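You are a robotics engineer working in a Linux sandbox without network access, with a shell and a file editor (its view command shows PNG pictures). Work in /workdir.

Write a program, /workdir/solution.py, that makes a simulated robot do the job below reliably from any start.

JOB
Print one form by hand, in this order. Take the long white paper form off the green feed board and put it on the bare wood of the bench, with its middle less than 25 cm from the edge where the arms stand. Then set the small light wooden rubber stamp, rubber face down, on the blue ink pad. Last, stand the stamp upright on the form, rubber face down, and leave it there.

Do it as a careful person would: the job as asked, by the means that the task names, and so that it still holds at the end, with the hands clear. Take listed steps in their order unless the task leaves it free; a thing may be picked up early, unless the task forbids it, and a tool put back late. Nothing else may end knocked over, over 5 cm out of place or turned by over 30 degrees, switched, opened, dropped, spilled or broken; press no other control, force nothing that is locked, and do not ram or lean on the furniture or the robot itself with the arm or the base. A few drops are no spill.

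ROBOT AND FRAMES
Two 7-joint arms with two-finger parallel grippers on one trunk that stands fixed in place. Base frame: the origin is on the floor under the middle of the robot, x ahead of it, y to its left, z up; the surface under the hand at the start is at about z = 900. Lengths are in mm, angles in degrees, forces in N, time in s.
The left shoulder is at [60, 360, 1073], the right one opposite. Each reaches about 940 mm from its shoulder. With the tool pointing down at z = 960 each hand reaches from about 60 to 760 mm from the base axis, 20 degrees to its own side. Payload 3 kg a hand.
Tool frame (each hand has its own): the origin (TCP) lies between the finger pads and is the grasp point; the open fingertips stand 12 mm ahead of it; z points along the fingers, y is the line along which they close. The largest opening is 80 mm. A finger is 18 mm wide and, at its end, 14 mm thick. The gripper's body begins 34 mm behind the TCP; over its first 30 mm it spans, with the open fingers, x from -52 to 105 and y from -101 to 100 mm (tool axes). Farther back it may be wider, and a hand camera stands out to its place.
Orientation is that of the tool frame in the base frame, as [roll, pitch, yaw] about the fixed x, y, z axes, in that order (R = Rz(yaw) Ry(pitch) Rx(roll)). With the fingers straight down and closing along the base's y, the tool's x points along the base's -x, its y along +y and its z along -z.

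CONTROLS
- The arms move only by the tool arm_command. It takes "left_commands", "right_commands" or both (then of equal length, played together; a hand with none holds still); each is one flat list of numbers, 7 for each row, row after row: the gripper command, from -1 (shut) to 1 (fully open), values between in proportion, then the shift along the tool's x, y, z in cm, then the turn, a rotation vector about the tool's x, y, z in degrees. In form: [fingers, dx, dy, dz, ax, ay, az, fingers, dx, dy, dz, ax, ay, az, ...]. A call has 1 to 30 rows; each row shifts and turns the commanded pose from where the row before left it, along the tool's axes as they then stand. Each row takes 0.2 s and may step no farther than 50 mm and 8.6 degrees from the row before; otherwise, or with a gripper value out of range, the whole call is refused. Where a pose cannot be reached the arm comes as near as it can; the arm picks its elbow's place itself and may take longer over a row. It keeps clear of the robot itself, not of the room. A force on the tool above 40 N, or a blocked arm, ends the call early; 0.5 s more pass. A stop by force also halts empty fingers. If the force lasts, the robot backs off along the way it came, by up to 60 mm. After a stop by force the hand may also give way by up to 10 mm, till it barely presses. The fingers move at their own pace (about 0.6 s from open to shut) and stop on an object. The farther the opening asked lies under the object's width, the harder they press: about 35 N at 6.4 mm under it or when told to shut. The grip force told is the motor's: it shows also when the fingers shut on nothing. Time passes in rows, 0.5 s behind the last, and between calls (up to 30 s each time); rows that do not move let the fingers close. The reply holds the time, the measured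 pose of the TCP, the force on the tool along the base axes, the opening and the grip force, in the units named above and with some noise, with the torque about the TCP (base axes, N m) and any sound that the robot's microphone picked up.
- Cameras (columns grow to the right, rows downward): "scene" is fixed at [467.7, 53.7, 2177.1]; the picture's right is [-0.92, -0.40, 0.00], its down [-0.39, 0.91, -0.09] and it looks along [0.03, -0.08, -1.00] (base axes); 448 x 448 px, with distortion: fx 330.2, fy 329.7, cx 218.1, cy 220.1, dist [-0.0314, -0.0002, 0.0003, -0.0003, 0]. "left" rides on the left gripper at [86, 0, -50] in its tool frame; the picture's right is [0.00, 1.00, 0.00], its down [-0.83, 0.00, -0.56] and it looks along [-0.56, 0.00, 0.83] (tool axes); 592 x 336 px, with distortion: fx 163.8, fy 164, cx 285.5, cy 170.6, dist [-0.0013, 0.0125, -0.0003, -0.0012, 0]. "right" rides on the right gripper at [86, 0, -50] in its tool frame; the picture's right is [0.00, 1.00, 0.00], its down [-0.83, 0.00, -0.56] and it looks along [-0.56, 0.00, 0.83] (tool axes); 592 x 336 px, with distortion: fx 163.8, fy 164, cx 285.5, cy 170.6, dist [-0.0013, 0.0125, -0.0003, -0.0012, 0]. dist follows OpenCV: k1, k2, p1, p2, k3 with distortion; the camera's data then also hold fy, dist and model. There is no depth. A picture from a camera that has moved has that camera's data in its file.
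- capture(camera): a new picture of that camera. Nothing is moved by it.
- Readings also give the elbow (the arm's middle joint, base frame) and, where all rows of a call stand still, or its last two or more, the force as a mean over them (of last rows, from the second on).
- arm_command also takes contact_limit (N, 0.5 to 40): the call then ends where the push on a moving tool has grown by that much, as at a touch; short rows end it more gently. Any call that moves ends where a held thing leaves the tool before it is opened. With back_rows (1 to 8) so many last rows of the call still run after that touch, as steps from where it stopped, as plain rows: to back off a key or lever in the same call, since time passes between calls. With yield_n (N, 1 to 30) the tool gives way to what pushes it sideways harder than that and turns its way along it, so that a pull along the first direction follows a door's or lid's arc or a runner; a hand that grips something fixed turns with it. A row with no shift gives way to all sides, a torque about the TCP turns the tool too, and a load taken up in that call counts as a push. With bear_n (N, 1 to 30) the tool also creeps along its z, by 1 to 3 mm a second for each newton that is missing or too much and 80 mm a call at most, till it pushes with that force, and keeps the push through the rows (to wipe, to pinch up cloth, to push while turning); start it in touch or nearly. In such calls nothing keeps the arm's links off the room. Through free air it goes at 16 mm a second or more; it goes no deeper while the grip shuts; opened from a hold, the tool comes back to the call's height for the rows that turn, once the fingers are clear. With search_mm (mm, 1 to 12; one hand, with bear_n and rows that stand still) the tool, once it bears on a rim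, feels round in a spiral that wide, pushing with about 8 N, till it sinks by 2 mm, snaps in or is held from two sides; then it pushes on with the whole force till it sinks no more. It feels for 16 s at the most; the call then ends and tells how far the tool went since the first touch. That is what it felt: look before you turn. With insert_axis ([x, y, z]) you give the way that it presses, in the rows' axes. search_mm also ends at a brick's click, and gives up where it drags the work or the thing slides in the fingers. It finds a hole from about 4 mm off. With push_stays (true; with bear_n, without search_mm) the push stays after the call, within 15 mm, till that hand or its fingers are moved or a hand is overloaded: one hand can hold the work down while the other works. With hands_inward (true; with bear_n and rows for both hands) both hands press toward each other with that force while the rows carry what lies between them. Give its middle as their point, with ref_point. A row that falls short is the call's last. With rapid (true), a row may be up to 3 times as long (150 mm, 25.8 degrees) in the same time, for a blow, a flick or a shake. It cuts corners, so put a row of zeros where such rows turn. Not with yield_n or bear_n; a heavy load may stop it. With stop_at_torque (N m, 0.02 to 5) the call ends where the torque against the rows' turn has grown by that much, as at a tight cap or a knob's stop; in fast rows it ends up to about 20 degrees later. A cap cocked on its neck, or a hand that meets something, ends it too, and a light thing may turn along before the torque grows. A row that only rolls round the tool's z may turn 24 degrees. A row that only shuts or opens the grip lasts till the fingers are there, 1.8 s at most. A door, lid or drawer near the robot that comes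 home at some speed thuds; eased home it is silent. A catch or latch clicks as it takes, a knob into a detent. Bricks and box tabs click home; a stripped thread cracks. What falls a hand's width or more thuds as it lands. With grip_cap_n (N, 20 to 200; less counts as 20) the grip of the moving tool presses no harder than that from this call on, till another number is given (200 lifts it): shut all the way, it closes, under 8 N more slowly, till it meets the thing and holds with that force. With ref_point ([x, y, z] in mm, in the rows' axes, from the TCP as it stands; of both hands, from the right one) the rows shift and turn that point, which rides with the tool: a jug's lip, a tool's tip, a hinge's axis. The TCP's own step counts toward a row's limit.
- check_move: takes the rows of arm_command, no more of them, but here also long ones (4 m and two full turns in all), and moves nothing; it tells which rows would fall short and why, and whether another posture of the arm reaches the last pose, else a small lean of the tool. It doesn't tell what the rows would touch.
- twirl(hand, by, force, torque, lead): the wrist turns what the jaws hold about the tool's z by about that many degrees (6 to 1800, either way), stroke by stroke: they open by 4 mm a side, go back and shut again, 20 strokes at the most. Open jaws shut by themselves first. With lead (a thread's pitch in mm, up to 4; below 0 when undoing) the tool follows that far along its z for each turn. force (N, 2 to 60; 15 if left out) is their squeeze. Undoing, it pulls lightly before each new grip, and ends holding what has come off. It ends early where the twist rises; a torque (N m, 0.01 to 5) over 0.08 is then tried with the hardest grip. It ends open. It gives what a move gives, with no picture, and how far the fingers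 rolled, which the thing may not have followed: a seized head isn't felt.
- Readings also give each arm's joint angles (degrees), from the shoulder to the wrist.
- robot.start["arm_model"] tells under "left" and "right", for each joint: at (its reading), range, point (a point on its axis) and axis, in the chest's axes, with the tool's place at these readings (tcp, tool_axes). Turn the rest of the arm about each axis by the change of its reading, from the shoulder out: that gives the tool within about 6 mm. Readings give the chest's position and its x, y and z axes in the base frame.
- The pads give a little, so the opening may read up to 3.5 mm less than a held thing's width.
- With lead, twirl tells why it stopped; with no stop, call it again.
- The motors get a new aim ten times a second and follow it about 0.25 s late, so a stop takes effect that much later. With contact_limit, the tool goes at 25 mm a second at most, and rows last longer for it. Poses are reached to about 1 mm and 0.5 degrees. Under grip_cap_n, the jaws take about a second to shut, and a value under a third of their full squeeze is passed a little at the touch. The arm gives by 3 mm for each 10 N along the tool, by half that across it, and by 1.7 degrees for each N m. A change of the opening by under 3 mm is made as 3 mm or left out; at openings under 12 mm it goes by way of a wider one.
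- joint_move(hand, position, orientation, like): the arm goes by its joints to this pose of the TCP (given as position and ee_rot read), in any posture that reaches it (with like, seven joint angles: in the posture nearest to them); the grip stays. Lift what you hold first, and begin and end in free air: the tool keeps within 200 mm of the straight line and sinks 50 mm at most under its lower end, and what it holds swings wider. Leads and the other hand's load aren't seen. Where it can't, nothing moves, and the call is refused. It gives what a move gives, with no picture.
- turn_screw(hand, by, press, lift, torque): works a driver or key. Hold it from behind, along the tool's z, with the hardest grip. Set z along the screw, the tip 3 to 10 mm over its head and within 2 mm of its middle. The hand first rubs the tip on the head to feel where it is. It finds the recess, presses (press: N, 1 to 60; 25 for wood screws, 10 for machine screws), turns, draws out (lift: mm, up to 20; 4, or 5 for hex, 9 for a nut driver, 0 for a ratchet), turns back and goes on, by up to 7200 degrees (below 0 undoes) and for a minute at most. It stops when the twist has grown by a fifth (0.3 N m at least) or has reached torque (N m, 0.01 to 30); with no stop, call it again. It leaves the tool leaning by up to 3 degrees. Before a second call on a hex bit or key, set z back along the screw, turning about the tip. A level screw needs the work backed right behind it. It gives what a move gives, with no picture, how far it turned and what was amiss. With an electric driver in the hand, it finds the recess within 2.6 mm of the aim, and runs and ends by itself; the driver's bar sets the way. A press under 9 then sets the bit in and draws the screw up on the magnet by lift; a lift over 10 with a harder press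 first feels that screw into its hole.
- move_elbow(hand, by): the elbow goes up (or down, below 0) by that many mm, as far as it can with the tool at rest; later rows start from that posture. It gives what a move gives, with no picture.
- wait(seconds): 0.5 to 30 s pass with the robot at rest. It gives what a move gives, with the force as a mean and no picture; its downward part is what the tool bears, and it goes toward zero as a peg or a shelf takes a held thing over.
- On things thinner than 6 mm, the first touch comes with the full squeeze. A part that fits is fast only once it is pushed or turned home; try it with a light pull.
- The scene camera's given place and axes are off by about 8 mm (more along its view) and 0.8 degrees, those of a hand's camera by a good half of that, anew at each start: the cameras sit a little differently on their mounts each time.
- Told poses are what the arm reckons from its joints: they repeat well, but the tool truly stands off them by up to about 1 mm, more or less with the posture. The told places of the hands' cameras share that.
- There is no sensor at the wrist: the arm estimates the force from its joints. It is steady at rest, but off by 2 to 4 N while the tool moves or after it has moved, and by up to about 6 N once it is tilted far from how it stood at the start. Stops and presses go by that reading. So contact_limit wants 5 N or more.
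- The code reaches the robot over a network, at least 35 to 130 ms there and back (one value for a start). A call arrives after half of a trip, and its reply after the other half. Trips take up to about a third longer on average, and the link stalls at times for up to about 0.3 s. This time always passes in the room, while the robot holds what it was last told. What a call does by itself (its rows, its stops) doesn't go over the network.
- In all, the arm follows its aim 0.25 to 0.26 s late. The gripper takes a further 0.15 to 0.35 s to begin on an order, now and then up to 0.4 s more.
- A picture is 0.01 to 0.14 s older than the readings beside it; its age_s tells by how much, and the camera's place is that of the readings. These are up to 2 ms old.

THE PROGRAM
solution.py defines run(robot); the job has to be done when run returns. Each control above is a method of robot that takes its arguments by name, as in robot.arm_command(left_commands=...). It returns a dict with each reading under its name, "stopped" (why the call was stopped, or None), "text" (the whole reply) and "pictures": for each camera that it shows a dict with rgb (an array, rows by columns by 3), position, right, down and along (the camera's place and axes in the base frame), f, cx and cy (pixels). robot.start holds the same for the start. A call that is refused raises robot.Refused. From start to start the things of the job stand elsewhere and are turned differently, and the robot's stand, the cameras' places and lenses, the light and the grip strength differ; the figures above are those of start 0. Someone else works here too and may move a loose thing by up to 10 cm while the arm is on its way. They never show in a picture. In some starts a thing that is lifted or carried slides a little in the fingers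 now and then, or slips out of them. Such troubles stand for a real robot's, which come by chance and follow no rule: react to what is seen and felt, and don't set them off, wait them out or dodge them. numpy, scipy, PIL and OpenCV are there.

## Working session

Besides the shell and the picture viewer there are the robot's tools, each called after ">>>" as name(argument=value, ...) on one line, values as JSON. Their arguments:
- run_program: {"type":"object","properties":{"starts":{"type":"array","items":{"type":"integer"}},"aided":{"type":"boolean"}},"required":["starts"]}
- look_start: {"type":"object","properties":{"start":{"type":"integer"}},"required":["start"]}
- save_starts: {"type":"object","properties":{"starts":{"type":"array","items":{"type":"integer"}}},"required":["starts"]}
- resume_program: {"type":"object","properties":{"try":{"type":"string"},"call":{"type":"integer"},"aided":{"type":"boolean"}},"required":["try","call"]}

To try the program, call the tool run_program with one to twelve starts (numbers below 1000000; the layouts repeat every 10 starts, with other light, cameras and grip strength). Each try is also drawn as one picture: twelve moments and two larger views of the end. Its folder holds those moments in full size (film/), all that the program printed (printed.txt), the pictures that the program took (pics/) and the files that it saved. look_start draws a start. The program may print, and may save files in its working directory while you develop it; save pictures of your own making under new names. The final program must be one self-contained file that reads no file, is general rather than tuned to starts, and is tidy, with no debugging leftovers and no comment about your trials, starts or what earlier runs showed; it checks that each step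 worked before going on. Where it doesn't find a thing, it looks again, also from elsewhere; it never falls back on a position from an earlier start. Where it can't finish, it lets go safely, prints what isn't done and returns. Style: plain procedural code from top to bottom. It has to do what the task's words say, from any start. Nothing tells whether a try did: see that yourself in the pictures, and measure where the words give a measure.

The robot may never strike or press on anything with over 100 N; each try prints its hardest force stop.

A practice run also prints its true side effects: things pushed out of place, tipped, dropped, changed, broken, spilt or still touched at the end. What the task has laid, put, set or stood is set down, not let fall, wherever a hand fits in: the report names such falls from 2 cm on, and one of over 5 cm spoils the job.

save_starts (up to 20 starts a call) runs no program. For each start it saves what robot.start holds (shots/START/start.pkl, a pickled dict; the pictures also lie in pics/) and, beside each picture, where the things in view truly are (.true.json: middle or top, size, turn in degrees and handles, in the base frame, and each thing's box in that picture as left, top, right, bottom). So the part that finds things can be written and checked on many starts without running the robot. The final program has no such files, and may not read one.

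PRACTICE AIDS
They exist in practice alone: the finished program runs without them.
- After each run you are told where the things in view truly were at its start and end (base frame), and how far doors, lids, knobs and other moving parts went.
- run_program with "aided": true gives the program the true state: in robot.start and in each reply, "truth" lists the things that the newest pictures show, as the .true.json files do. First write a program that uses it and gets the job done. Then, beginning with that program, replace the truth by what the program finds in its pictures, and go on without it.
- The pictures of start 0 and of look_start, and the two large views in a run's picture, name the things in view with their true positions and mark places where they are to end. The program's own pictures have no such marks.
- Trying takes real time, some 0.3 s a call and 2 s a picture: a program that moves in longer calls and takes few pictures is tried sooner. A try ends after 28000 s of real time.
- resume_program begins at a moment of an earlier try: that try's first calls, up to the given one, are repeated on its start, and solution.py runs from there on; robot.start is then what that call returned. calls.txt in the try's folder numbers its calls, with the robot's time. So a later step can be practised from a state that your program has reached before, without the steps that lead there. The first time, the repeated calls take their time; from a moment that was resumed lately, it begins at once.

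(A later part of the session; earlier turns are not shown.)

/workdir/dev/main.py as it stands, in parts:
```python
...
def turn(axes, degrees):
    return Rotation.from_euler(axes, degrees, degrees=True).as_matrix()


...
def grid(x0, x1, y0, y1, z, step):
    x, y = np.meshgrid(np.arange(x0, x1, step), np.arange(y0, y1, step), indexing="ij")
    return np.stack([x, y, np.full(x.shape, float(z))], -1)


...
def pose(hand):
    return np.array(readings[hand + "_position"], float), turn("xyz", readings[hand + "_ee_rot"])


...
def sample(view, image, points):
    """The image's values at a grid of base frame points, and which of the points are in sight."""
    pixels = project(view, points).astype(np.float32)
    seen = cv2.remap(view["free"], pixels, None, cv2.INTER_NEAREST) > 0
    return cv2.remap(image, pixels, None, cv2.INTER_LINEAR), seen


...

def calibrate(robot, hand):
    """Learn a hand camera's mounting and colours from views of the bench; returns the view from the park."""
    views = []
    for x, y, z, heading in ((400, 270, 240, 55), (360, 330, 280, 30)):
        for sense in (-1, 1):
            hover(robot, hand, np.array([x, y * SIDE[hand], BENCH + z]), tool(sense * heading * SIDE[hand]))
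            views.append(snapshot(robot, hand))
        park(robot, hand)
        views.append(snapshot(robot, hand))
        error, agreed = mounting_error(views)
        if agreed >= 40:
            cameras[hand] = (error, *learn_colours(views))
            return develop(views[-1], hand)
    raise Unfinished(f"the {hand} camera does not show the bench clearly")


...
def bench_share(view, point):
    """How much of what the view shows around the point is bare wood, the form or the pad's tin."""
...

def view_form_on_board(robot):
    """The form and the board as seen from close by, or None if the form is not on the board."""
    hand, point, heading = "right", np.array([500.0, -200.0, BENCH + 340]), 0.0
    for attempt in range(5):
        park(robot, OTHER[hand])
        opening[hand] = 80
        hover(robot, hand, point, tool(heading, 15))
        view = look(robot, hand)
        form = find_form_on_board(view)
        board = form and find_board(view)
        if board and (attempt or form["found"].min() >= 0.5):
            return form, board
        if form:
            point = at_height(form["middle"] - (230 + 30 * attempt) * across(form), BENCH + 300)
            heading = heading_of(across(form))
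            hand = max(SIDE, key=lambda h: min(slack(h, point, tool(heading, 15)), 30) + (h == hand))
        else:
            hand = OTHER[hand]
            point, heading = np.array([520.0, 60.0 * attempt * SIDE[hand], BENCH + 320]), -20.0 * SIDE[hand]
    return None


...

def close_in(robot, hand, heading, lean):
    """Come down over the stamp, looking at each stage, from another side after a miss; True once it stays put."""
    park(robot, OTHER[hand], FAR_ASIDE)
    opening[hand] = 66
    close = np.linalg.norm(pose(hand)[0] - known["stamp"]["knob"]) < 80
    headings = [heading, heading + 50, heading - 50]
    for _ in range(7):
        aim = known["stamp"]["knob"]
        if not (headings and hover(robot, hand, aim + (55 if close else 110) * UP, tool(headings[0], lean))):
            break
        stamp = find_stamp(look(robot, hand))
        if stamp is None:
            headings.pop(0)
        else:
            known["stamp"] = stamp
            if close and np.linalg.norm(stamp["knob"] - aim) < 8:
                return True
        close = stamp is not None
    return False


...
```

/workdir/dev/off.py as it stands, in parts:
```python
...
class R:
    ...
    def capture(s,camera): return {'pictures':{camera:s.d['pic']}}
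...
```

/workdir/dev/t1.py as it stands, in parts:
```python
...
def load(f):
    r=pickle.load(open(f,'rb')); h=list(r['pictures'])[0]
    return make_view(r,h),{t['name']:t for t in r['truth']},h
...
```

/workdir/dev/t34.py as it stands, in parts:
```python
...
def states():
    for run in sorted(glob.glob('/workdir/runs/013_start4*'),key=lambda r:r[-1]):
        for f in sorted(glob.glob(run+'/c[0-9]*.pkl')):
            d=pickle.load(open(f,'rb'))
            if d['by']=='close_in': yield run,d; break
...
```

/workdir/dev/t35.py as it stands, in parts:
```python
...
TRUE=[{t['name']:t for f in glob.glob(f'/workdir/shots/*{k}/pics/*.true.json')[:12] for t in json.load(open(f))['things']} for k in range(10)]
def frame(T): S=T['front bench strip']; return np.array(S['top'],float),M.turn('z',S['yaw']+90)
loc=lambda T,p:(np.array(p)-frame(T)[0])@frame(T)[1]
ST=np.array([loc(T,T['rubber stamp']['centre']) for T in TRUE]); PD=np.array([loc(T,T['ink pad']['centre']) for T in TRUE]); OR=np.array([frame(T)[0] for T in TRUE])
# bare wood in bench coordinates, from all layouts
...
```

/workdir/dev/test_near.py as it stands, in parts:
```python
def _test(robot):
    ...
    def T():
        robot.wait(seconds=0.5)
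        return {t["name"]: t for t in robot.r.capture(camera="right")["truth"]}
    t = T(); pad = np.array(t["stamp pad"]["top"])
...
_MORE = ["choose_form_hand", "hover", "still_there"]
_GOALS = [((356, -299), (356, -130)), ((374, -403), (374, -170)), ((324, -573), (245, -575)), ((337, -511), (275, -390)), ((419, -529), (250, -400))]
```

```bash
cd /workdir/dev && cat > t38.py <<'E'
from t35 import *
run='/workdir/runs/022_start80019'
fs=sorted(glob.glob(run+'/c[0-9]*.pkl'))
o,A=frame(TRUE[9]); P=M.grid(60,420,-60,600,0,0.7)
best=None
for f in fs:
    d=pickle.load(open(f,'rb'))
    if d['by']=='view_form_on_board' or d['by']=='calibrate' or True:
        p=np.array(d['pic']['position']); 
        if p[2]>1150:
            s=np.linalg.norm((p-o-A@[230,230,0])[:2])
            if best is None or s<best[0]: best=(s,f)
v,d=load(best[1]); im,seen=M.sample(v,v['rgb'],o+P@A.T); im=np.clip(im[...,::-1],0,255).astype('u1').copy()
for k,s in enumerate(ST):
    c=(int((s[1]+60)/.7),int((s[0]-60)/.7)); cv2.circle(im,c,int(33/.7),(0,255,255),1); cv2.putText(im,str(k),c,0,.6,(0,255,255),1)
cv2.imwrite('m.png',im)
# shares as seen in runs
from collections import defaultdict
S=defaultdict(list)
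for f in sorted(glob.glob('/workdir/runs/013*/c0[0-5]*.pkl')):
    d=pickle.load(open(f,'rb')); T=d['truth'].get('rubber stamp')
    if T and d['hand']=='left' and 'edge' in d['known'] and d['by'] in('survey','close_in','<listcomp>'):
        v,d=load(f); S[f[-10]].append(round(M.bench_share(v,np.array(T['centre'])),2))
for k in sorted(S): print(k,*S[k])
E
python t38.py
```

```text
0 0.96 0.94 0.92
1 0.81 0.81 0.81
2 0.81 0.79 0.79
3 0.83 0.83 0.83
4 0.85
5 0.85 0.81 0.79 0.85 0.83 0.83
6 0.9
7 0.94 0.98 0.92
8 0.81 0.75 0.75
9 0.92 0.9 0.83
```

View /workdir/dev/m.png

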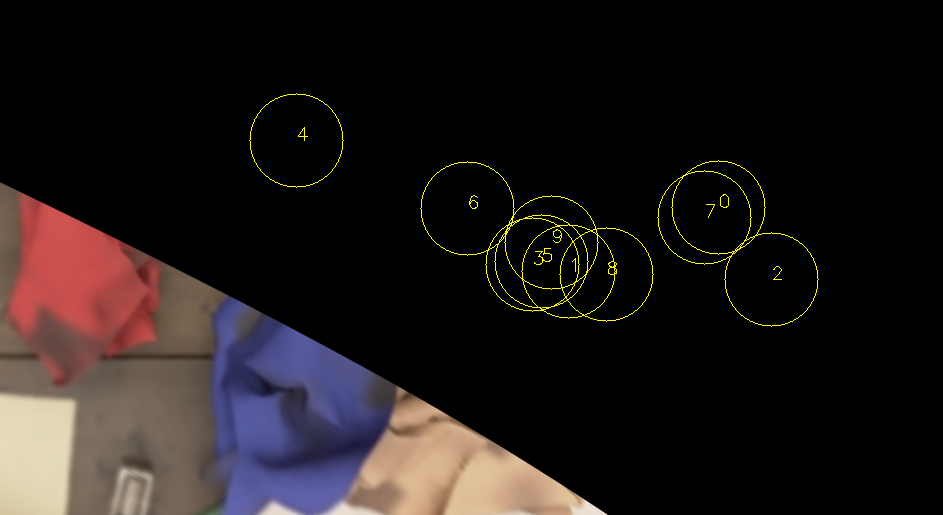

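```bash
cd /workdir && python - <<'E'
s=open('dev/test_near.py').read()
s=s.replace('''return {t["name"]: t for t in robot.r.capture(camera="right")["truth"]}''','''seen = {t["name"]: t for c in ("left", "right") for t in robot.r.capture(camera=c)["truth"]}
        p = seen["stamp pad"]; seen["ink pad"] = {"yaw": p["yaw"], "centre": p["top"] + 36 * turn("z", p["yaw"])[:, 1]}
        return seen''')
s=s.replace("((419, -529), (250, -400))]","((419, -529), (250, -400)), ((469, -336), (290, -270)), ((381, -346), (285, -480))]")
open('dev/test_near.py','w').write(s)
E
cat dev/main.py dev/test_near.py dev/harness.py > solution.py
```

```text
(no output)
```

>>> run_program(starts=[9,7,1], aided=true)

```text
start 9: the program ran to its end; ended at 179 s after 116 calls; force stops 0; side effects: stamp pad was pushed out of place; picture: runs/025_start9/film.png
truly, at the start (base frame, mm): overtime form middle [859.0, 9.0, 985.0], its own corners [[894.0, 220.0, 964.0], [689.0, -122.0, 986.0], [827.0, -203.0, 987.0], [1030.0, 141.0, 986.0]], 100% lying open; front bench strip top [350.0, 120.0, 900.0], turned -92.0 degrees; rubber stamp middle [591.0, 438.0, 939.0], turned -47.0 degrees; stamp pad top [356.0, -299.0, 914.0], turned -93.0 degrees; rag middle [683.0, 238.0, 919.0], its own corners [[697.0, 245.0, 900.0], [774.0, 193.0, 920.0], [742.0, 243.0, 958.0], [576.0, 288.0, 900.0]], 26% lying open; rag middle [724.0, 347.0, 913.0], its own corners [[729.0, 364.0, 901.0], [714.0, 266.0, 900.0], [715.0, 377.0, 922.0], [757.0, 455.0, 900.0]], 26% lying open; feed board middle [878.0, -118.0, 975.0], turned to -0.0 degrees (shut 0.0, open 35.0); rag middle [600.0, 111.0, 918.0], its own corners [[604.0, 112.0, 900.0], [646.0, 159.0, 914.0], [611.0, 156.0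, 918.0], [495.0, 106.0, 903.0]], 20% lying open; numbering head middle [752.0, 138.0, 912.0], turned -104.0 degrees; numbering head plunger middle [765.0, 135.0, 920.0], slid to -0.0 (shut 0.0, open 2.0); plastic spacer middle [779.0, 189.0, 903.0], turned -59.0 degrees; bolt middle [804.0, 177.0, 906.0], turned -92.0 degrees; brass plug middle [787.0, 144.0, 903.0], turned -72.0 degrees; press switch middle [852.0, -500.0, 978.0], turned to 0.0 degrees (shut 0.0, open 90.0); wash dish middle [665.0, -518.0, 919.0], turned -92.0 degrees; ink pad middle [392.0, -301.0, 908.0], turned -93.0 degrees
truly, at the end (base frame, mm): overtime form middle [359.0, 171.0, 900.0], its own corners [[288.0, 374.0, 900.0], [271.0, -25.0, 900.0], [431.0, -32.0, 900.0], [448.0, 368.0, 900.0]], 100% lying open; front bench strip top [350.0, 120.0, 900.0], turned -92.0 degrees; rubber stamp middle [360.0, 172.0, 939.0], turned -97.0 degrees; stamp pad top [365.0, -129.0, 914.0], turned -93.0 degrees
truly, parts that move: feed board turns from 0 (shut) to 35 (open) degrees: -0 at the start, -0 to -0 on the way, -0 at the end; numbering head plunger slides from 0 (shut) to 2 (open) mm: -0 at the start, -0 to -0 on the way, -0 at the end; press switch turns from 0 (shut) to 90 (open) degrees: 0 at the start, 0 to 0 on the way, 0 at the end
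PAD NOW {'name': 'stamp pad', 'top': [365.0, -129.0, 914.0], 'size': [96.0, 58.0], 'yaw': -93.0} radial 383
The form lies on the bench with the inked stamp standing on it.

start 7: the program ran to its end; ended at 179 s after 114 calls; force stops 0; side effects: stamp pad was pushed out of place; picture: runs/025_start7/film.png
truly, at the start (base frame, mm): overtime form middle [873.0, -202.0, 985.0], its own corners [[917.0, 7.0, 964.0], [697.0, -326.0, 986.0], [831.0, -413.0, 987.0], [1049.0, -78.0, 986.0]], 100% lying open; front bench strip top [369.0, -69.0, 900.0], turned -95.0 degrees; rubber stamp middle [618.0, 345.0, 939.0], turned -40.0 degrees; stamp pad top [469.0, -336.0, 914.0], turned 14.0 degrees; ink pad middle [460.0, -301.0, 908.0], turned 14.0 degrees; rag middle [618.0, -89.0, 918.0], its own corners [[622.0, -88.0, 900.0], [667.0, -43.0, 914.0], [631.0, -44.0, 918.0], [514.0, -89.0, 903.0]], 20% lying open; rag middle [707.0, 34.0, 919.0], its own corners [[721.0, 41.0, 900.0], [796.0, -14.0, 920.0], [766.0, 37.0, 958.0], [603.0, 89.0, 900.0]], 26% lying open
truly, at the end (base frame, mm): overtime form middle [389.0, 84.0, 900.0], its own corners [[326.0, 290.0, 900.0], [293.0, -108.0, 900.0], [452.0, -122.0, 900.0], [486.0, 277.0, 900.0]], 100% lying open; front bench strip top [369.0, -69.0, 900.0], turned -95.0 degrees; rubber stamp middle [390.0, 85.0, 939.0], turned -98.0 degrees; stamp pad top [290.0, -272.0, 914.0], turned 14.0 degrees; ink pad middle [281.0, -237.0, 908.0], turned 14.0 degrees
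truly, parts that move: feed board turns from 0 (shut) to 35 (open) degrees: -0 at the start, -0 to -0 on the way, -0 at the end; numbering head plunger slides from 0 (shut) to 2 (open) mm: -0 at the start, -0 to -0 on the way, -0 at the end
PAD NOW {'name': 'stamp pad', 'top': [290.0, -272.0, 914.0], 'size': [96.0, 58.0], 'yaw': 14.0} radial 246
The form lies on the bench with the inked stamp standing on it.

start 1: the program ran to its end; ended at 216 s after 136 calls; force stops 0; side effects: stamp pad was pushed out of place; picture: runs/025_start1/film.png
truly, at the start (base frame, mm): overtime form middle [858.0, -215.0, 985.0], its own corners [[901.0, -5.0, 964.0], [683.0, -340.0, 986.0], [818.0, -426.0, 987.0], [1033.0, -89.0, 986.0]], 100% lying open; front bench strip top [353.0, -85.0, 900.0], turned -94.0 degrees; rubber stamp middle [626.0, 235.0, 939.0], turned -152.0 degrees; stamp pad top [381.0, -346.0, 914.0], turned 102.0 degrees; ink pad middle [346.0, -354.0, 908.0], turned 102.0 degrees; rag middle [691.0, 21.0, 919.0], its own corners [[705.0, 27.0, 900.0], [780.0, -28.0, 920.0], [749.0, 24.0, 958.0], [586.0, 75.0, 900.0]], 26% lying open; rag middle [603.0, -104.0, 918.0], its own corners [[607.0, -102.0, 900.0], [651.0, -57.0, 914.0], [616.0, -59.0, 918.0], [498.0, -104.0, 903.0]], 20% lying open; rag middle [736.0, 128.0, 913.0], its own corners [[741.0, 145.0, 901.0], [723.0, 47.0, 900.0], [728.0, 158.0, 922.0], [772.0, 235.0, 900.0]], 26% lying open
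truly, at the end (base frame, mm): overtime form middle [376.0, 106.0, 900.0], its own corners [[313.0, 312.0, 900.0], [280.0, -87.0, 900.0], [439.0, -100.0, 900.0], [473.0, 299.0, 900.0]], 100% lying open; front bench strip top [353.0, -85.0, 900.0], turned -94.0 degrees; rubber stamp middle [377.0, 106.0, 939.0], turned -100.0 degrees; stamp pad top [286.0, -484.0, 914.0], turned 103.0 degrees; ink pad middle [250.0, -492.0, 908.0], turned 103.0 degrees
truly, parts that move: feed board turns from 0 (shut) to 35 (open) degrees: -0 at the start, -0 to -0 on the way, -0 at the end; numbering head plunger slides from 0 (shut) to 2 (open) mm: -0 at the start, -0 to -0 on the way, -0 at the end
PAD NOW {'name': 'stamp pad', 'top': [286.0, -484.0, 914.0], 'size': [96.0, 58.0], 'yaw': 103.0} radial 258
The form lies on the bench with the inked stamp standing on it.
```

```bash
cd /workdir; python dev/ev.py 025 300; grep -h "choose_form_hand\|stands_on" runs/025*/log.txt | tr -s ' \n' ' '; echo; grep -B3 "pinch_form" runs/025_start9/log.txt | cut -c1-200; cat dev/main.py dev/test_topple.py dev/harness.py > solution.py
```

```text
1 (128) 
7 (106) 
9 (108) 
 choose_form_hand right stands_on True stands_on True choose_form_hand right stands_on True stands_on True choose_form_hand right stands_on True stands_on True 
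44 arm_c right t 78.4 [794.7, 43.1, 995.8] w 59.9 q [33, 52, 8, 63, -74, 61, 13] 
45 arm_c right t 79.9 [794.7, 43.0, 995.6] w 1.5 q [33, 52, 8, 63, -74, 61, 13] 
46 arm_c right t 84.5 [609.6, 108.9, 1160.5] w 1.5 q [22, 39, 34, 53, -21, 92, -12] 
    pinch_form right
```

>>> run_program(starts=[81003,81017,81029], aided=true)

```text
start 81003: the program ran to its end; ended at 269 s after 166 calls; force stops 0; side effects: none; picture: runs/026_start81003/film.png
truly, at the start (base frame, mm): overtime form middle [895.0, -103.0, 985.0], its own corners [[915.0, 110.0, 964.0], [734.0, -246.0, 986.0], [877.0, -317.0, 987.0], [1055.0, 41.0, 986.0]], 100% lying open; front bench strip top [379.0, -28.0, 900.0], turned -88.0 degrees; rubber stamp middle [613.0, 293.0, 939.0], turned 93.0 degrees; stamp pad top [450.0, -531.0, 914.0], turned 2.0 degrees; ink pad middle [449.0, -495.0, 908.0], turned 2.0 degrees; rag middle [629.0, -20.0, 918.0], its own corners [[633.0, -18.0, 900.0], [671.0, 32.0, 914.0], [637.0, 26.0, 918.0], [525.0, -32.0, 903.0]], 20% lying open; rag middle [703.0, 113.0, 919.0], its own corners [[716.0, 121.0, 900.0], [797.0, 75.0, 920.0], [761.0, 123.0, 958.0], [593.0, 156.0, 900.0]], 26% lying open; rag middle [736.0, 225.0, 913.0], its own corners [[740.0, 242.0, 901.0], [732.0, 143.0, 900.0], [725.0, 254.0, 922.0], [761.0, 335.0, 900.0]], 26% lying open
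truly, at the end (base frame, mm): overtime form middle [382.0, 108.0, 900.0], its own corners [[297.0, 306.0, 900.0], [307.0, -94.0, 900.0], [467.0, -90.0, 900.0], [457.0, 310.0, 900.0]], 100% lying open; front bench strip top [379.0, -28.0, 900.0], turned -88.0 degrees; rubber stamp middle [381.0, 108.0, 939.0], turned -87.0 degrees; stamp pad top [450.0, -531.0, 914.0], turned 2.0 degrees
truly, parts that move: feed board turns from 0 (shut) to 35 (open) degrees: -0 at the start, -0 to -0 on the way, -0 at the end; numbering head plunger slides from 0 (shut) to 2 (open) mm: -0 at the start, -0 to -0 on the way, -0 at the end; press switch turns from 0 (shut) to 90 (open) degrees: 0 at the start, 0 to 0 on the way, 0 at the end
done

start 81017: the program ran to its end; ended at 201 s after 129 calls; force stops 0; side effects: none; picture: runs/026_start81017/film.png
truly, at the start (base frame, mm): overtime form middle [873.0, -202.0, 985.0], its own corners [[917.0, 7.0, 964.0], [697.0, -326.0, 986.0], [831.0, -413.0, 987.0], [1049.0, -78.0, 986.0]], 100% lying open; front bench strip top [369.0, -68.0, 900.0], turned -95.0 degrees; rubber stamp middle [618.0, 345.0, 939.0], turned -40.0 degrees; stamp pad top [469.0, -336.0, 914.0], turned 14.0 degrees; ink pad middle [460.0, -301.0, 908.0], turned 14.0 degrees; rag middle [618.0, -89.0, 918.0], its own corners [[622.0, -88.0, 900.0], [667.0, -43.0, 914.0], [631.0, -44.0, 918.0], [514.0, -89.0, 903.0]], 20% lying open; rag middle [707.0, 35.0, 919.0], its own corners [[721.0, 41.0, 900.0], [796.0, -14.0, 920.0], [766.0, 37.0, 958.0], [603.0, 89.0, 900.0]], 26% lying open; packing board middle [750.0, -153.0, 902.0], its own corners [[707.0, -103.0, 900.0], [693.0, -186.0, 900.0], [792.0, -203.0, 900.0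], [806.0, -120.0, 900.0]], 100% lying open; rag middle [753.0, 142.0, 913.0], its own corners [[758.0, 159.0, 901.0], [740.0, 61.0, 900.0], [745.0, 172.0, 922.0], [790.0, 248.0, 900.0]], 26% lying open
truly, at the end (base frame, mm): overtime form middle [391.0, 101.0, 900.0], its own corners [[330.0, 308.0, 900.0], [293.0, -91.0, 900.0], [452.0, -106.0, 900.0], [489.0, 293.0, 900.0]], 100% lying open; front bench strip top [369.0, -68.0, 900.0], turned -95.0 degrees; rubber stamp middle [387.0, 99.0, 939.0], turned -91.0 degrees; stamp pad top [469.0, -336.0, 914.0], turned 14.0 degrees; ink pad middle [460.0, -301.0, 908.0], turned 14.0 degrees
truly, parts that move: feed board turns from 0 (shut) to 35 (open) degrees: -0 at the start, -0 to -0 on the way, -0 at the end; numbering head plunger slides from 0 (shut) to 2 (open) mm: -0 at the start, -0 to -0 on the way, -0 at the end
done

start 81029: the program ran to its end; ended at 223 s after 145 calls; force stops 0; side effects: none; picture: runs/026_start81029/film.png
truly, at the start (base frame, mm): overtime form middle [859.0, 10.0, 985.0], its own corners [[894.0, 221.0, 964.0], [689.0, -122.0, 986.0], [827.0, -203.0, 987.0], [1030.0, 142.0, 986.0]], 100% lying open; front bench strip top [350.0, 120.0, 900.0], turned -92.0 degrees; rubber stamp middle [591.0, 438.0, 939.0], turned -47.0 degrees; stamp pad top [356.0, -299.0, 914.0], turned -93.0 degrees; feed board middle [878.0, -118.0, 975.0], turned to -0.0 degrees (shut 0.0, open 35.0); rag middle [683.0, 239.0, 919.0], its own corners [[697.0, 246.0, 900.0], [774.0, 194.0, 920.0], [741.0, 244.0, 958.0], [576.0, 289.0, 900.0]], 26% lying open; rag middle [600.0, 111.0, 918.0], its own corners [[604.0, 113.0, 900.0], [646.0, 159.0, 914.0],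 [611.0, 156.0, 918.0], [495.0, 106.0, 903.0]], 20% lying open; packing board middle [734.0, 53.0, 902.0], its own corners [[690.0, 101.0, 900.0], [679.0, 17.0, 900.0], [778.0, 4.0, 900.0], [789.0, 89.0, 900.0]], 100% lying open; rag middle [724.0, 347.0, 913.0], its own corners [[729.0, 365.0, 901.0], [714.0, 266.0, 900.0], [715.0, 377.0, 922.0], [757.0, 455.0, 900.0]], 26% lying open; ink pad middle [392.0, -301.0, 908.0], turned -93.0 degrees
truly, at the end (base frame, mm): overtime form middle [356.0, 9.0, 900.0], its own corners [[283.0, 212.0, 900.0], [269.0, -188.0, 900.0], [429.0, -193.0, 900.0], [443.0, 206.0, 900.0]], 100% lying open; front bench strip top [350.0, 120.0, 900.0], turned -92.0 degrees; rubber stamp middle [356.0, 11.0, 939.0], turned 85.0 degrees; stamp pad top [356.0, -299.0, 914.0], turned -93.0 degrees; ink pad middle [392.0, -301.0, 908.0], turned -93.0 degrees
truly, parts that move: feed board turns from 0 (shut) to 35 (open) degrees: -0 at the start, -0 to -0 on the way, -0 at the end; numbering head plunger slides from 0 (shut) to 2 (open) mm: -0 at the start, -0 to -0 on the way, -0 at the end
done
```

```bash
cd /workdir && python dev/ev.py 026 250; cp dev/main.py solution.py; cmp dev/main.py dev/main_v8.py; python - <<'E'
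import ast,re
s=open('/workdir/solution.py').read(); t=ast.parse(s)
names=[n.name for n in t.body if isinstance(n,(ast.FunctionDef,ast.ClassDef))]+[x.id for n in t.body if isinstance(n,ast.Assign) for x in n.targets]
print([n for n in names if len(re.findall(r'\b'+n+r'\b',s))<2], max(map(len,s.split('\n'))), s.count('\n'), re.findall(r'truth|pickle|open\(',s))
E
```

```text
81003 (166) 67:tilt89 70:tilt89 73:tilt89 84:tilt89 87:tilt89 90:tilt89
81017 (129) 60:lower_stamp-F
81029 (145) 68:tilt89 71:tilt89 74:tilt89 85:tilt89 88:tilt89 91:tilt89
['run'] 120 1196 []
```

>>> run_program(starts=[90100,90211,90322,90433,90544,90655,90766,90877,90988,90099])

```text
start 90100: the program ran to its end; ended at 180 s after 110 calls; force stops 0; side effects: none; picture: runs/027_start90100/film.png
truly, at the start (base frame, mm): overtime form middle [867.0, -87.0, 985.0], its own corners [[873.0, 126.0, 964.0], [715.0, -240.0, 986.0], [862.0, -302.0, 987.0], [1018.0, 66.0, 986.0]], 100% lying open; front bench strip top [347.0, -44.0, 900.0], turned -85.0 degrees; rubber stamp middle [513.0, 415.0, 939.0], turned -110.0 degrees; stamp pad top [373.0, -588.0, 914.0], turned 5.0 degrees; rag middle [688.0, 230.0, 913.0], its own corners [[690.0, 247.0, 901.0], [689.0, 148.0, 900.0], [675.0, 258.0, 922.0], [706.0, 341.0, 900.0]], 26% lying open; rag middle [662.0, 116.0, 919.0], its own corners [[674.0, 125.0, 900.0], [758.0, 84.0, 920.0], [719.0, 129.0, 958.0], [549.0, 152.0, 900.0]], 26% lying open; ink pad middle [370.0, -552.0, 908.0], turned 5.0 degrees; plastic spacer middle [763.0, 81.0, 903.0], turned -51.0 degrees; rag middle [596.0, -21.0, 918.0], its own corners [[600.0, -19.0, 900.0], [635.0, 33.0, 914.0], [601.0, 26.0, 918.0], [493.0, -39.0, 903.0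]], 20% lying open; numbering head middle [743.0, 26.0, 912.0], turned -97.0 degrees; tape roll middle [831.0, 84.0, 909.0], turned -85.0 degrees; small spanner middle [811.0, 31.0, 905.0], turned -75.0 degrees
truly, at the end (base frame, mm): overtime form middle [341.0, 107.0, 900.0], its own corners [[242.0, 298.0, 900.0], [280.0, -100.0, 900.0], [439.0, -84.0, 900.0], [401.0, 314.0, 900.0]], 100% lying open; front bench strip top [347.0, -44.0, 900.0], turned -85.0 degrees; rubber stamp middle [338.0, 108.0, 939.0], turned -79.0 degrees; stamp pad top [373.0, -588.0, 914.0], turned 5.0 degrees; ink pad middle [370.0, -552.0, 908.0], turned 5.0 degrees
truly, parts that move: feed board turns from 0 (shut) to 35 (open) degrees: -0 at the start, -0 to -0 on the way, -0 at the end; numbering head plunger slides from 0 (shut) to 2 (open) mm: -0 at the start, -0 to -0 on the way, -0 at the end
The stamp has slipped from the left hand.
The form lies on the bench with the inked stamp standing on it.

start 90211: the program ran to its end; ended at 173 s after 109 calls; force stops 0; side effects: none; picture: runs/027_start90211/film.png
truly, at the start (base frame, mm): overtime form middle [858.0, -215.0, 985.0], its own corners [[901.0, -5.0, 964.0], [683.0, -340.0, 986.0], [818.0, -426.0, 987.0], [1033.0, -89.0, 986.0]], 100% lying open; front bench strip top [353.0, -85.0, 900.0], turned -94.0 degrees; rubber stamp middle [626.0, 235.0, 939.0], turned -152.0 degrees; stamp pad top [381.0, -346.0, 914.0], turned 102.0 degrees; ink pad middle [346.0, -354.0, 908.0], turned 102.0 degrees; rag middle [603.0, -104.0, 918.0], its own corners [[607.0, -102.0, 900.0], [651.0, -57.0, 914.0], [616.0, -59.0, 918.0], [498.0, -104.0, 903.0]], 20% lying open; rag middle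 [691.0, 21.0, 919.0], its own corners [[705.0, 27.0, 900.0], [780.0, -28.0, 920.0], [749.0, 24.0, 958.0], [586.0, 75.0, 900.0]], 26% lying open; rag middle [736.0, 128.0, 913.0], its own corners [[741.0, 145.0, 901.0], [723.0, 47.0, 900.0], [728.0, 158.0, 922.0], [772.0, 235.0, 900.0]], 26% lying open; packing board middle [734.0, -167.0, 902.0], its own corners [[692.0, -117.0, 900.0], [678.0, -201.0, 900.0], [777.0, -217.0, 900.0], [791.0, -133.0, 900.0]], 100% lying open
truly, at the end (base frame, mm): overtime form middle [375.0, 105.0, 900.0], its own corners [[311.0, 311.0, 900.0], [280.0, -88.0, 900.0], [440.0, -100.0, 900.0], [470.0, 298.0, 900.0]], 100% lying open; front bench strip top [353.0, -85.0, 900.0], turned -94.0 degrees; rubber stamp middle [374.0, 105.0, 939.0], turned 89.0 degrees; stamp pad top [381.0, -346.0, 914.0], turned 102.0 degrees; ink pad middle [346.0, -354.0, 908.0], turned 102.0 degrees
truly, parts that move: feed board turns from 0 (shut) to 35 (open) degrees: -0 at the start, -0 to -0 on the way, -0 at the end; numbering head plunger slides from 0 (shut) to 2 (open) mm: -0 at the start, -0 to -0 on the way, -0 at the end
The form lies on the bench with the inked stamp standing on it.

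start 90322: the program ran to its end; ended at 198 s after 128 calls; force stops 0; side effects: none; picture: runs/027_start90322/film.png
truly, at the start (base frame, mm): overtime form middle [838.0, -139.0, 985.0], its own corners [[858.0, 73.0, 964.0], [677.0, -282.0, 986.0], [820.0, -354.0, 987.0], [999.0, 4.0, 986.0]], 100% lying open; front bench strip top [322.0, -63.0, 900.0], turned -88.0 degrees; rubber stamp middle [561.0, 426.0, 939.0], turned 136.0 degrees; stamp pad top [337.0, -511.0, 914.0], turned 94.0 degrees; rag middle [572.0, -56.0, 918.0], its own corners [[576.0, -54.0, 900.0], [615.0, -4.0, 914.0], [580.0, -10.0, 918.0], [468.0, -67.0, 903.0]], 20% lying open; rag middle [647.0, 77.0, 919.0], its own corners [[660.0, 85.0, 900.0], [740.0, 39.0, 920.0], [704.0, 86.0, 958.0], [536.0, 120.0, 900.0]], 26% lying open; rag middle [680.0, 188.0, 913.0], its own corners [[683.0, 206.0, 901.0], [676.0, 107.0, 900.0], [669.0, 217.0, 922.0], [705.0, 299.0, 900.0]], 26% lying open; ink pad middle [301.0, -514.0, 908.0], turned 94.0 degrees; feed board middle [865.0, -265.0, 975.0], turned to -0.0 degrees (shut 0.0, open 35.0); numbering head middle [722.0, -18.0, 912.0], turned -100.0 degrees; plastic spacer middle [745.0, 35.0, 903.0], turned -55.0 degrees; packing board middle [710.0, -105.0, 902.0], its own corners [[662.0, -59.0, 900.0], [657.0, -144.0, 900.0], [757.0, -150.0, 900.0], [762.0, -65.0, 900.0]], 100% lying open
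truly, at the end (base frame, mm): overtime form middle [328.0, 103.0, 900.0], its own corners [[242.0, 301.0, 900.0], [254.0, -99.0, 900.0], [414.0, -94.0, 900.0], [402.0, 306.0, 900.0]], 100% lying open; front bench strip top [322.0, -63.0, 900.0], turned -88.0 degrees; rubber stamp middle [328.0, 102.0, 939.0], turned -91.0 degrees; stamp pad top [337.0, -511.0, 914.0], turned 94.0 degrees; ink pad middle [301.0, -514.0, 908.0], turned 94.0 degrees
truly, parts that move: feed board turns from 0 (shut) to 35 (open) degrees: -0 at the start, -0 to -0 on the way, -0 at the end; numbering head plunger slides from 0 (shut) to 2 (open) mm: -0 at the start, -0 to -0 on the way, -0 at the end
The stamp has slipped from the right hand.
The form lies on the bench with the inked stamp standing on it.

start 90433: the program ran to its end; ended at 184 s after 113 calls; force stops 0; side effects: none; picture: runs/027_start90433/film.png
truly, at the start (base frame, mm): overtime form middle [895.0, -103.0, 985.0], its own corners [[915.0, 110.0, 964.0], [734.0, -246.0, 986.0], [877.0, -317.0, 987.0], [1055.0, 41.0, 986.0]], 100% lying open; front bench strip top [379.0, -28.0, 900.0], turned -88.0 degrees; rubber stamp middle [613.0, 293.0, 939.0], turned 93.0 degrees; stamp pad top [450.0, -531.0, 914.0], turned 2.0 degrees; ink pad middle [449.0, -495.0, 908.0], turned 2.0 degrees; rag middle [629.0, -20.0, 918.0], its own corners [[633.0, -18.0, 900.0], [671.0, 32.0, 914.0], [637.0, 26.0, 918.0], [525.0, -32.0, 903.0]], 20% lying open; rag middle [703.0, 113.0, 919.0], its own corners [[716.0, 121.0, 900.0], [797.0, 75.0, 920.0], [761.0, 123.0, 958.0], [593.0, 156.0, 900.0]], 26% lying open; rag middle [736.0, 225.0, 913.0], its own corners [[740.0, 242.0, 901.0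], [732.0, 143.0, 900.0], [725.0, 254.0, 922.0], [761.0, 335.0, 900.0]], 26% lying open
truly, at the end (base frame, mm): overtime form middle [380.0, 109.0, 900.0], its own corners [[292.0, 306.0, 900.0], [308.0, -94.0, 900.0], [468.0, -88.0, 900.0], [452.0, 312.0, 900.0]], 100% lying open; front bench strip top [379.0, -28.0, 900.0], turned -88.0 degrees; rubber stamp middle [380.0, 110.0, 939.0], turned 97.0 degrees; stamp pad top [450.0, -531.0, 914.0], turned 2.0 degrees
truly, parts that move: feed board turns from 0 (shut) to 35 (open) degrees: -0 at the start, -0 to -0 on the way, -0 at the end; numbering head plunger slides from 0 (shut) to 2 (open) mm: -0 at the start, -0 to -0 on the way, -0 at the end; press switch turns from 0 (shut) to 90 (open) degrees: 0 at the start, 0 to 0 on the way, 0 at the end
The form lies on the bench with the inked stamp standing on it.

start 90544: the program ran to its end; ended at 147 s after 92 calls; force stops 0; side effects: none; picture: runs/027_start90544/film.png
truly, at the start (base frame, mm): overtime form middle [876.0, -39.0, 985.0], its own corners [[904.0, 173.0, 964.0], [709.0, -175.0, 986.0], [849.0, -252.0, 987.0], [1042.0, 98.0, 986.0]], 100% lying open; front bench strip top [363.0, 58.0, 900.0], turned -91.0 degrees; rubber stamp middle [524.0, 203.0, 939.0], turned 45.0 degrees; stamp pad top [375.0, -403.0, 914.0], turned 105.0 degrees; ink pad middle [340.0, -413.0, 908.0], turned 105.0 degrees; wash dish middle [696.0, -571.0, 919.0], turned -91.0 degrees; rag middle [613.0, 55.0, 918.0], its own corners [[617.0, 57.0, 900.0], [658.0, 105.0, 914.0], [623.0, 101.0, 918.0], [509.0, 48.0, 903.0]], 20% lying open; press switch middle [882.0, -548.0, 978.0], turned to 0.0 degrees (shut 0.0, open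 90.0); rag middle [693.0, 185.0, 919.0], its own corners [[707.0, 192.0, 900.0], [785.0, 143.0, 920.0], [751.0, 192.0, 958.0], [585.0, 232.0, 900.0]], 26% lying open; feed board middle [898.0, -166.0, 975.0], turned to -0.0 degrees (shut 0.0, open 35.0)
truly, at the end (base frame, mm): overtime form middle [375.0, 20.0, 900.0], its own corners [[297.0, 221.0, 900.0], [292.0, -179.0, 900.0], [452.0, -181.0, 900.0], [457.0, 219.0, 900.0]], 100% lying open; front bench strip top [363.0, 58.0, 900.0], turned -91.0 degrees; rubber stamp middle [373.0, 21.0, 939.0], turned -84.0 degrees; stamp pad top [375.0, -403.0, 914.0], turned 105.0 degrees; ink pad middle [340.0, -413.0, 908.0], turned 105.0 degrees
truly, parts that move: press switch turns from 0 (shut) to 90 (open) degrees: 0 at the start, 0 to 0 on the way, 0 at the end; feed board turns from 0 (shut) to 35 (open) degrees: -0 at the start, -0 to -0 on the way, -0 at the end; numbering head plunger slides from 0 (shut) to 2 (open) mm: -0 at the start, -0 to -0 on the way, -0 at the end
The form lies on the bench with the inked stamp standing on it.

start 90655: the program ran to its end; ended at 179 s after 112 calls; force stops 0; side effects: none; picture: runs/027_start90655/film.png
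truly, at the start (base frame, mm): overtime form middle [908.0, -125.0, 985.0], its own corners [[916.0, 88.0, 964.0], [755.0, -277.0, 986.0], [902.0, -340.0, 987.0], [1060.0, 27.0, 986.0]], 100% lying open; front bench strip top [388.0, -79.0, 900.0], turned -85.0 degrees; rubber stamp middle [602.0, 260.0, 939.0], turned -171.0 degrees; stamp pad top [463.0, -403.0, 914.0], turned 59.0 degrees; ink pad middle [432.0, -385.0, 908.0], turned 59.0 degrees; rag middle [638.0, -57.0, 918.0], its own corners [[641.0, -55.0, 900.0], [677.0, -3.0, 914.0], [643.0, -11.0, 918.0], [534.0, -75.0, 903.0]], 20% lying open; rag middle [704.0, 80.0, 919.0], its own corners [[717.0, 88.0, 900.0], [800.0, 47.0, 920.0], [761.0, 92.0, 958.0], [592.0, 116.0, 900.0]], 26% lying open; rag middle [731.0, 193.0, 913.0], its own corners [[733.0, 210.0, 901.0], [732.0, 111.0, 900.0], [718.0, 221.0, 922.0], [750.0, 304.0, 900.0]], 26% lying open
truly, at the end (base frame, mm): overtime form middle [382.0, 101.0, 900.0], its own corners [[285.0, 293.0, 900.0], [319.0, -105.0, 900.0], [478.0, -91.0, 900.0], [444.0, 307.0, 900.0]], 100% lying open; front bench strip top [388.0, -79.0, 900.0], turned -85.0 degrees; rubber stamp middle [381.0, 103.0, 939.0], turned 100.0 degrees; stamp pad top [463.0, -403.0, 914.0], turned 59.0 degrees; ink pad middle [432.0, -385.0, 908.0], turned 59.0 degrees
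truly, parts that move: numbering head plunger slides from 0 (shut) to 2 (open) mm: -0 at the start, -0 to -0 on the way, -0 at the end; feed board turns from 0 (shut) to 35 (open) degrees: -0 at the start, -0 to -0 on the way, -0 at the end
The form lies on the bench with the inked stamp standing on it.

start 90766: the program ran to its end; ended at 145 s after 89 calls; force stops 0; side effects: none; picture: runs/027_start90766/film.png
truly, at the start (base frame, mm): overtime form middle [829.0, -195.0, 985.0], its own corners [[852.0, 17.0, 964.0], [665.0, -335.0, 986.0], [807.0, -409.0, 987.0], [992.0, -55.0, 986.0]], 100% lying open; front bench strip top [314.0, -110.0, 900.0], turned -89.0 degrees; rubber stamp middle [515.0, 161.0, 939.0], turned 118.0 degrees; stamp pad top [419.0, -529.0, 914.0], turned 139.0 degrees; rag middle [641.0, 24.0, 919.0], its own corners [[654.0, 32.0, 900.0], [734.0, -16.0, 920.0], [699.0, 33.0, 958.0], [531.0, 69.0, 900.0]], 26% lying open; rag middle [564.0, -107.0, 918.0], its own corners [[568.0, -105.0, 900.0], [608.0, -57.0, 914.0], [573.0, -61.0, 918.0], [460.0, -117.0, 903.0]], 20% lying open; ink pad middle [395.0, -556.0, 908.0], turned 139.0 degrees; rag middle [676.0, 135.0, 913.0], its own corners [[680.0, 153.0, 901.0], [671.0, 54.0, 900.0], [665.0, 164.0, 922.0], [703.0, 245.0, 900.0]], 26% lying open; numbering head middle [715.0, -72.0, 912.0], turned -101.0 degrees
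truly, at the end (base frame, mm): overtime form middle [321.0, 97.0, 900.0], its own corners [[241.0, 297.0, 900.0], [241.0, -103.0, 900.0], [401.0, -103.0, 900.0], [401.0, 297.0, 900.0]], 100% lying open; front bench strip top [314.0, -110.0, 900.0], turned -89.0 degrees; rubber stamp middle [321.0, 95.0, 939.0], turned 91.0 degrees; stamp pad top [419.0, -529.0, 914.0], turned 139.0 degrees; ink pad middle [395.0, -556.0, 908.0], turned 139.0 degrees
truly, parts that move: numbering head plunger slides from 0 (shut) to 2 (open) mm: -0 at the start, -0 to -0 on the way, -0 at the end; feed board turns from 0 (shut) to 35 (open) degrees: -0 at the start, -0 to -0 on the way, -0 at the end; press switch turns from 0 (shut) to 90 (open) degrees: 0 at the start, 0 to 0 on the way, 0 at the end
The form lies on the bench with the inked stamp standing on it.

start 90877: the program ran to its end; ended at 188 s after 128 calls; force stops 0; side effects: none; picture: runs/027_start90877/film.png
truly, at the start (base frame, mm): overtime form middle [873.0, -202.0, 985.0], its own corners [[917.0, 7.0, 964.0], [697.0, -326.0, 986.0], [831.0, -413.0, 987.0], [1049.0, -78.0, 986.0]], 100% lying open; front bench strip top [369.0, -68.0, 900.0], turned -95.0 degrees; rubber stamp middle [618.0, 345.0, 939.0], turned -40.0 degrees; stamp pad top [469.0, -336.0, 914.0], turned 14.0 degrees; rag middle [753.0, 142.0, 913.0], its own corners [[758.0, 159.0, 901.0], [740.0, 61.0, 900.0], [745.0, 172.0, 922.0], [790.0, 248.0, 900.0]], 26% lying open; rag middle [707.0, 35.0, 919.0], its own corners [[721.0, 41.0, 900.0], [796.0, -14.0, 920.0], [766.0, 37.0, 958.0], [603.0, 89.0, 900.0]], 26% lying open; ink pad middle [460.0, -301.0, 908.0], turned 14.0 degrees; plastic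 spacer middle [800.0, -18.0, 903.0], turned -61.0 degrees; rag middle [618.0, -89.0, 918.0], its own corners [[622.0, -88.0, 900.0], [667.0, -43.0, 914.0], [631.0, -44.0, 918.0], [514.0, -89.0, 903.0]], 20% lying open; numbering head middle [772.0, -68.0, 912.0], turned -107.0 degrees; brass plug middle [807.0, -64.0, 903.0], turned -75.0 degrees; tape roll middle [868.0, -27.0, 909.0], turned -95.0 degrees
truly, at the end (base frame, mm): overtime form middle [394.0, 100.0, 900.0], its own corners [[333.0, 307.0, 900.0], [296.0, -91.0, 900.0], [455.0, -106.0, 900.0], [492.0, 292.0, 900.0]], 100% lying open; front bench strip top [369.0, -68.0, 900.0], turned -95.0 degrees; rubber stamp middle [393.0, 102.0, 939.0], turned -96.0 degrees; stamp pad top [469.0, -336.0, 914.0], turned 14.0 degrees; ink pad middle [460.0, -301.0, 908.0], turned 14.0 degrees
truly, parts that move: feed board turns from 0 (shut) to 35 (open) degrees: -0 at the start, -0 to -0 on the way, -0 at the end; numbering head plunger slides from 0 (shut) to 2 (open) mm: -0 at the start, -0 to -0 on the way, -0 at the end
The stamp has slipped from the right hand.
The form lies on the bench with the inked stamp standing on it.

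start 90988: the program ran to its end; ended at 208 s after 140 calls; force stops 0; side effects: none; picture: runs/027_start90988/film.png
truly, at the start (base frame, mm): overtime form middle [806.0, -197.0, 985.0], its own corners [[830.0, 15.0, 964.0], [642.0, -337.0, 986.0], [784.0, -411.0, 987.0], [970.0, -57.0, 986.0]], 100% lying open; front bench strip top [292.0, -111.0, 900.0], turned -89.0 degrees; rubber stamp middle [538.0, 258.0, 939.0], turned 56.0 degrees; stamp pad top [324.0, -573.0, 914.0], turned 123.0 degrees; rag middle [619.0, 23.0, 919.0], its own corners [[632.0, 31.0, 900.0], [712.0, -17.0, 920.0], [677.0, 31.0, 958.0], [509.0, 68.0, 900.0]], 26% lying open; rag middle [654.0, 134.0, 913.0], its own corners [[658.0, 151.0, 901.0], [648.0, 52.0, 900.0], [644.0, 163.0, 922.0], [681.0, 243.0, 900.0]], 26% lying open; rag middle [542.0, -109.0, 918.0], its own corners [[546.0, -107.0, 900.0], [585.0, -58.0, 914.0], [551.0, -63.0, 918.0], [437.0, -118.0, 903.0]], 20% lying open; plastic spacer middle [716.0, -21.0, 903.0], turned -56.0 degrees; numbering head middle [693.0, -74.0, 912.0], turned -101.0 degrees; brass plug middle [727.0, -66.0, 903.0], turned -69.0 degrees; tape roll middle [784.0, -23.0, 909.0], turned -89.0 degrees; small spanner middle [760.0, -75.0, 905.0], turned -79.0 degrees; lead spacer middle [760.0, -75.0, 902.0], turned -39.0 degrees; packing board middle [678.0, -160.0, 902.0], its own corners [[632.0, -114.0, 900.0], [625.0, -198.0, 900.0], [725.0, -206.0, 900.0], [731.0, -122.0, 900.0]], 100% lying open; bottle cap middle [823.0, -17.0, 907.0], turned -89.0 degrees; bottle cap middle [823.0, -51.0, 909.0], turned -89.0 degrees
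truly, at the end (base frame, mm): overtime form middle [299.0, 106.0, 900.0], its own corners [[219.0, 306.0, 900.0], [218.0, -94.0, 900.0], [378.0, -95.0, 900.0], [379.0, 305.0, 900.0]], 100% lying open; front bench strip top [292.0, -111.0, 900.0], turned -89.0 degrees; rubber stamp middle [298.0, 106.0, 939.0], turned 89.0 degrees; stamp pad top [324.0, -573.0, 914.0], turned 123.0 degrees; ink pad middle [294.0, -592.0, 908.0], turned 123.0 degrees
truly, parts that move: numbering head plunger slides from 0 (shut) to 2 (open) mm: -0 at the start, -0 to -0 on the way, -0 at the end; feed board turns from 0 (shut) to 35 (open) degrees: -0 at the start, -0 to -0 on the way, -0 at the end
The stamp has slipped from the left hand.
The stamp has slipped from the right hand.
The stamp has slipped from the right hand.
The form lies on the bench with the inked stamp standing on it.

start 90099: the program ran to its end; ended at 144 s after 92 calls; force stops 0; side effects: none; picture: runs/027_start90099/film.png
truly, at the start (base frame, mm): overtime form middle [859.0, 9.0, 985.0], its own corners [[894.0, 220.0, 964.0], [689.0, -122.0, 986.0], [827.0, -203.0, 987.0], [1030.0, 141.0, 986.0]], 100% lying open; front bench strip top [350.0, 120.0, 900.0], turned -92.0 degrees; rubber stamp middle [591.0, 438.0, 939.0], turned -47.0 degrees; stamp pad top [356.0, -299.0, 914.0], turned -93.0 degrees; rag middle [683.0, 238.0, 919.0], its own corners [[697.0, 245.0, 900.0], [774.0, 193.0, 920.0], [742.0, 243.0, 958.0], [576.0, 288.0, 900.0]], 26% lying open; rag middle [724.0, 347.0, 913.0], its own corners [[729.0, 364.0, 901.0], [714.0, 266.0, 900.0], [715.0, 377.0, 922.0], [757.0, 455.0, 900.0]], 26% lying open; rag middle [600.0, 111.0, 918.0], its own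 corners [[604.0, 112.0, 900.0], [646.0, 159.0, 914.0], [611.0, 156.0, 918.0], [495.0, 106.0, 903.0]], 20% lying open; plastic spacer middle [779.0, 189.0, 903.0], turned -59.0 degrees; numbering head plunger middle [765.0, 135.0, 920.0], slid to -0.0 (shut 0.0, open 2.0); numbering head middle [752.0, 138.0, 912.0], turned -104.0 degrees; brass plug middle [787.0, 144.0, 903.0], turned -72.0 degrees; tape roll middle [847.0, 184.0, 909.0], turned -92.0 degrees; small spanner middle [820.0, 134.0, 905.0], turned -82.0 degrees; lead spacer middle [820.0, 134.0, 902.0], turned -42.0 degrees; packing board middle [734.0, 53.0, 902.0], its own corners [[690.0, 101.0, 900.0], [679.0, 17.0, 900.0], [778.0, 4.0, 900.0], [789.0, 88.0, 900.0]], 100% lying open; bottle cap middle [885.0, 188.0, 907.0], turned -92.0 degrees
truly, at the end (base frame, mm): overtime form middle [354.0, 8.0, 900.0], its own corners [[282.0, 211.0, 900.0], [266.0, -188.0, 900.0], [426.0, -195.0, 900.0], [442.0, 205.0, 900.0]], 100% lying open; front bench strip top [350.0, 120.0, 900.0], turned -92.0 degrees; rubber stamp middle [353.0, 10.0, 939.0], turned -96.0 degrees; stamp pad top [356.0, -299.0, 914.0], turned -93.0 degrees; ink pad middle [392.0, -301.0, 908.0], turned -93.0 degrees
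truly, parts that move: numbering head plunger slides from 0 (shut) to 2 (open) mm: -0 at the start, -0 to -0 on the way, -0 at the end; feed board turns from 0 (shut) to 35 (open) degrees: -0 at the start, -0 to -0 on the way, -0 at the end
The form lies on the bench with the inked stamp standing on it.
```

```bash
cd /workdir && cmp solution.py dev/main_v8.py && echo same; cat dev/pm.py; ls -d */027* 2>/dev/null; ls
```

```text
same
# python dev/pm.py RUNGLOB first|-N [cols] : crops of the program's own pictures -> dev/m.png (one row block per start)
import sys,glob,cv2,numpy as np
rows=[]; cols=int(sys.argv[3]) if len(sys.argv)>3 else 10
for run in sorted(glob.glob(f'/workdir/runs/{sys.argv[1]}')):
    fs=sorted(f for f in glob.glob(run+'/pics/*.png') if '/000_' not in f)[int(sys.argv[2]):]
    ims=[]
    for f in fs:
        im=cv2.resize(cv2.imread(f)[10:270,160:420],(150,150),interpolation=cv2.INTER_AREA)
        cv2.putText(im,run[-5:]+' '+f.split('/')[-1][:5],(2,11),0,.38,(0,255,255),1); ims.append(im)
    while len(ims)%cols: ims.append(ims[0]*0)
    rows+=[np.hstack(ims[i:i+cols]) for i in range(0,len(ims),cols)]
cv2.imwrite('/workdir/dev/m.png',np.vstack(rows))
runs/027_start90099
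runs/027_start90100
runs/027_start90211
runs/027_start90322
runs/027_start90433
runs/027_start90544
runs/027_start90655
runs/027_start90766
runs/027_start90877
runs/027_start90988
dev
pics
runs
shots
solution.py
start0
```

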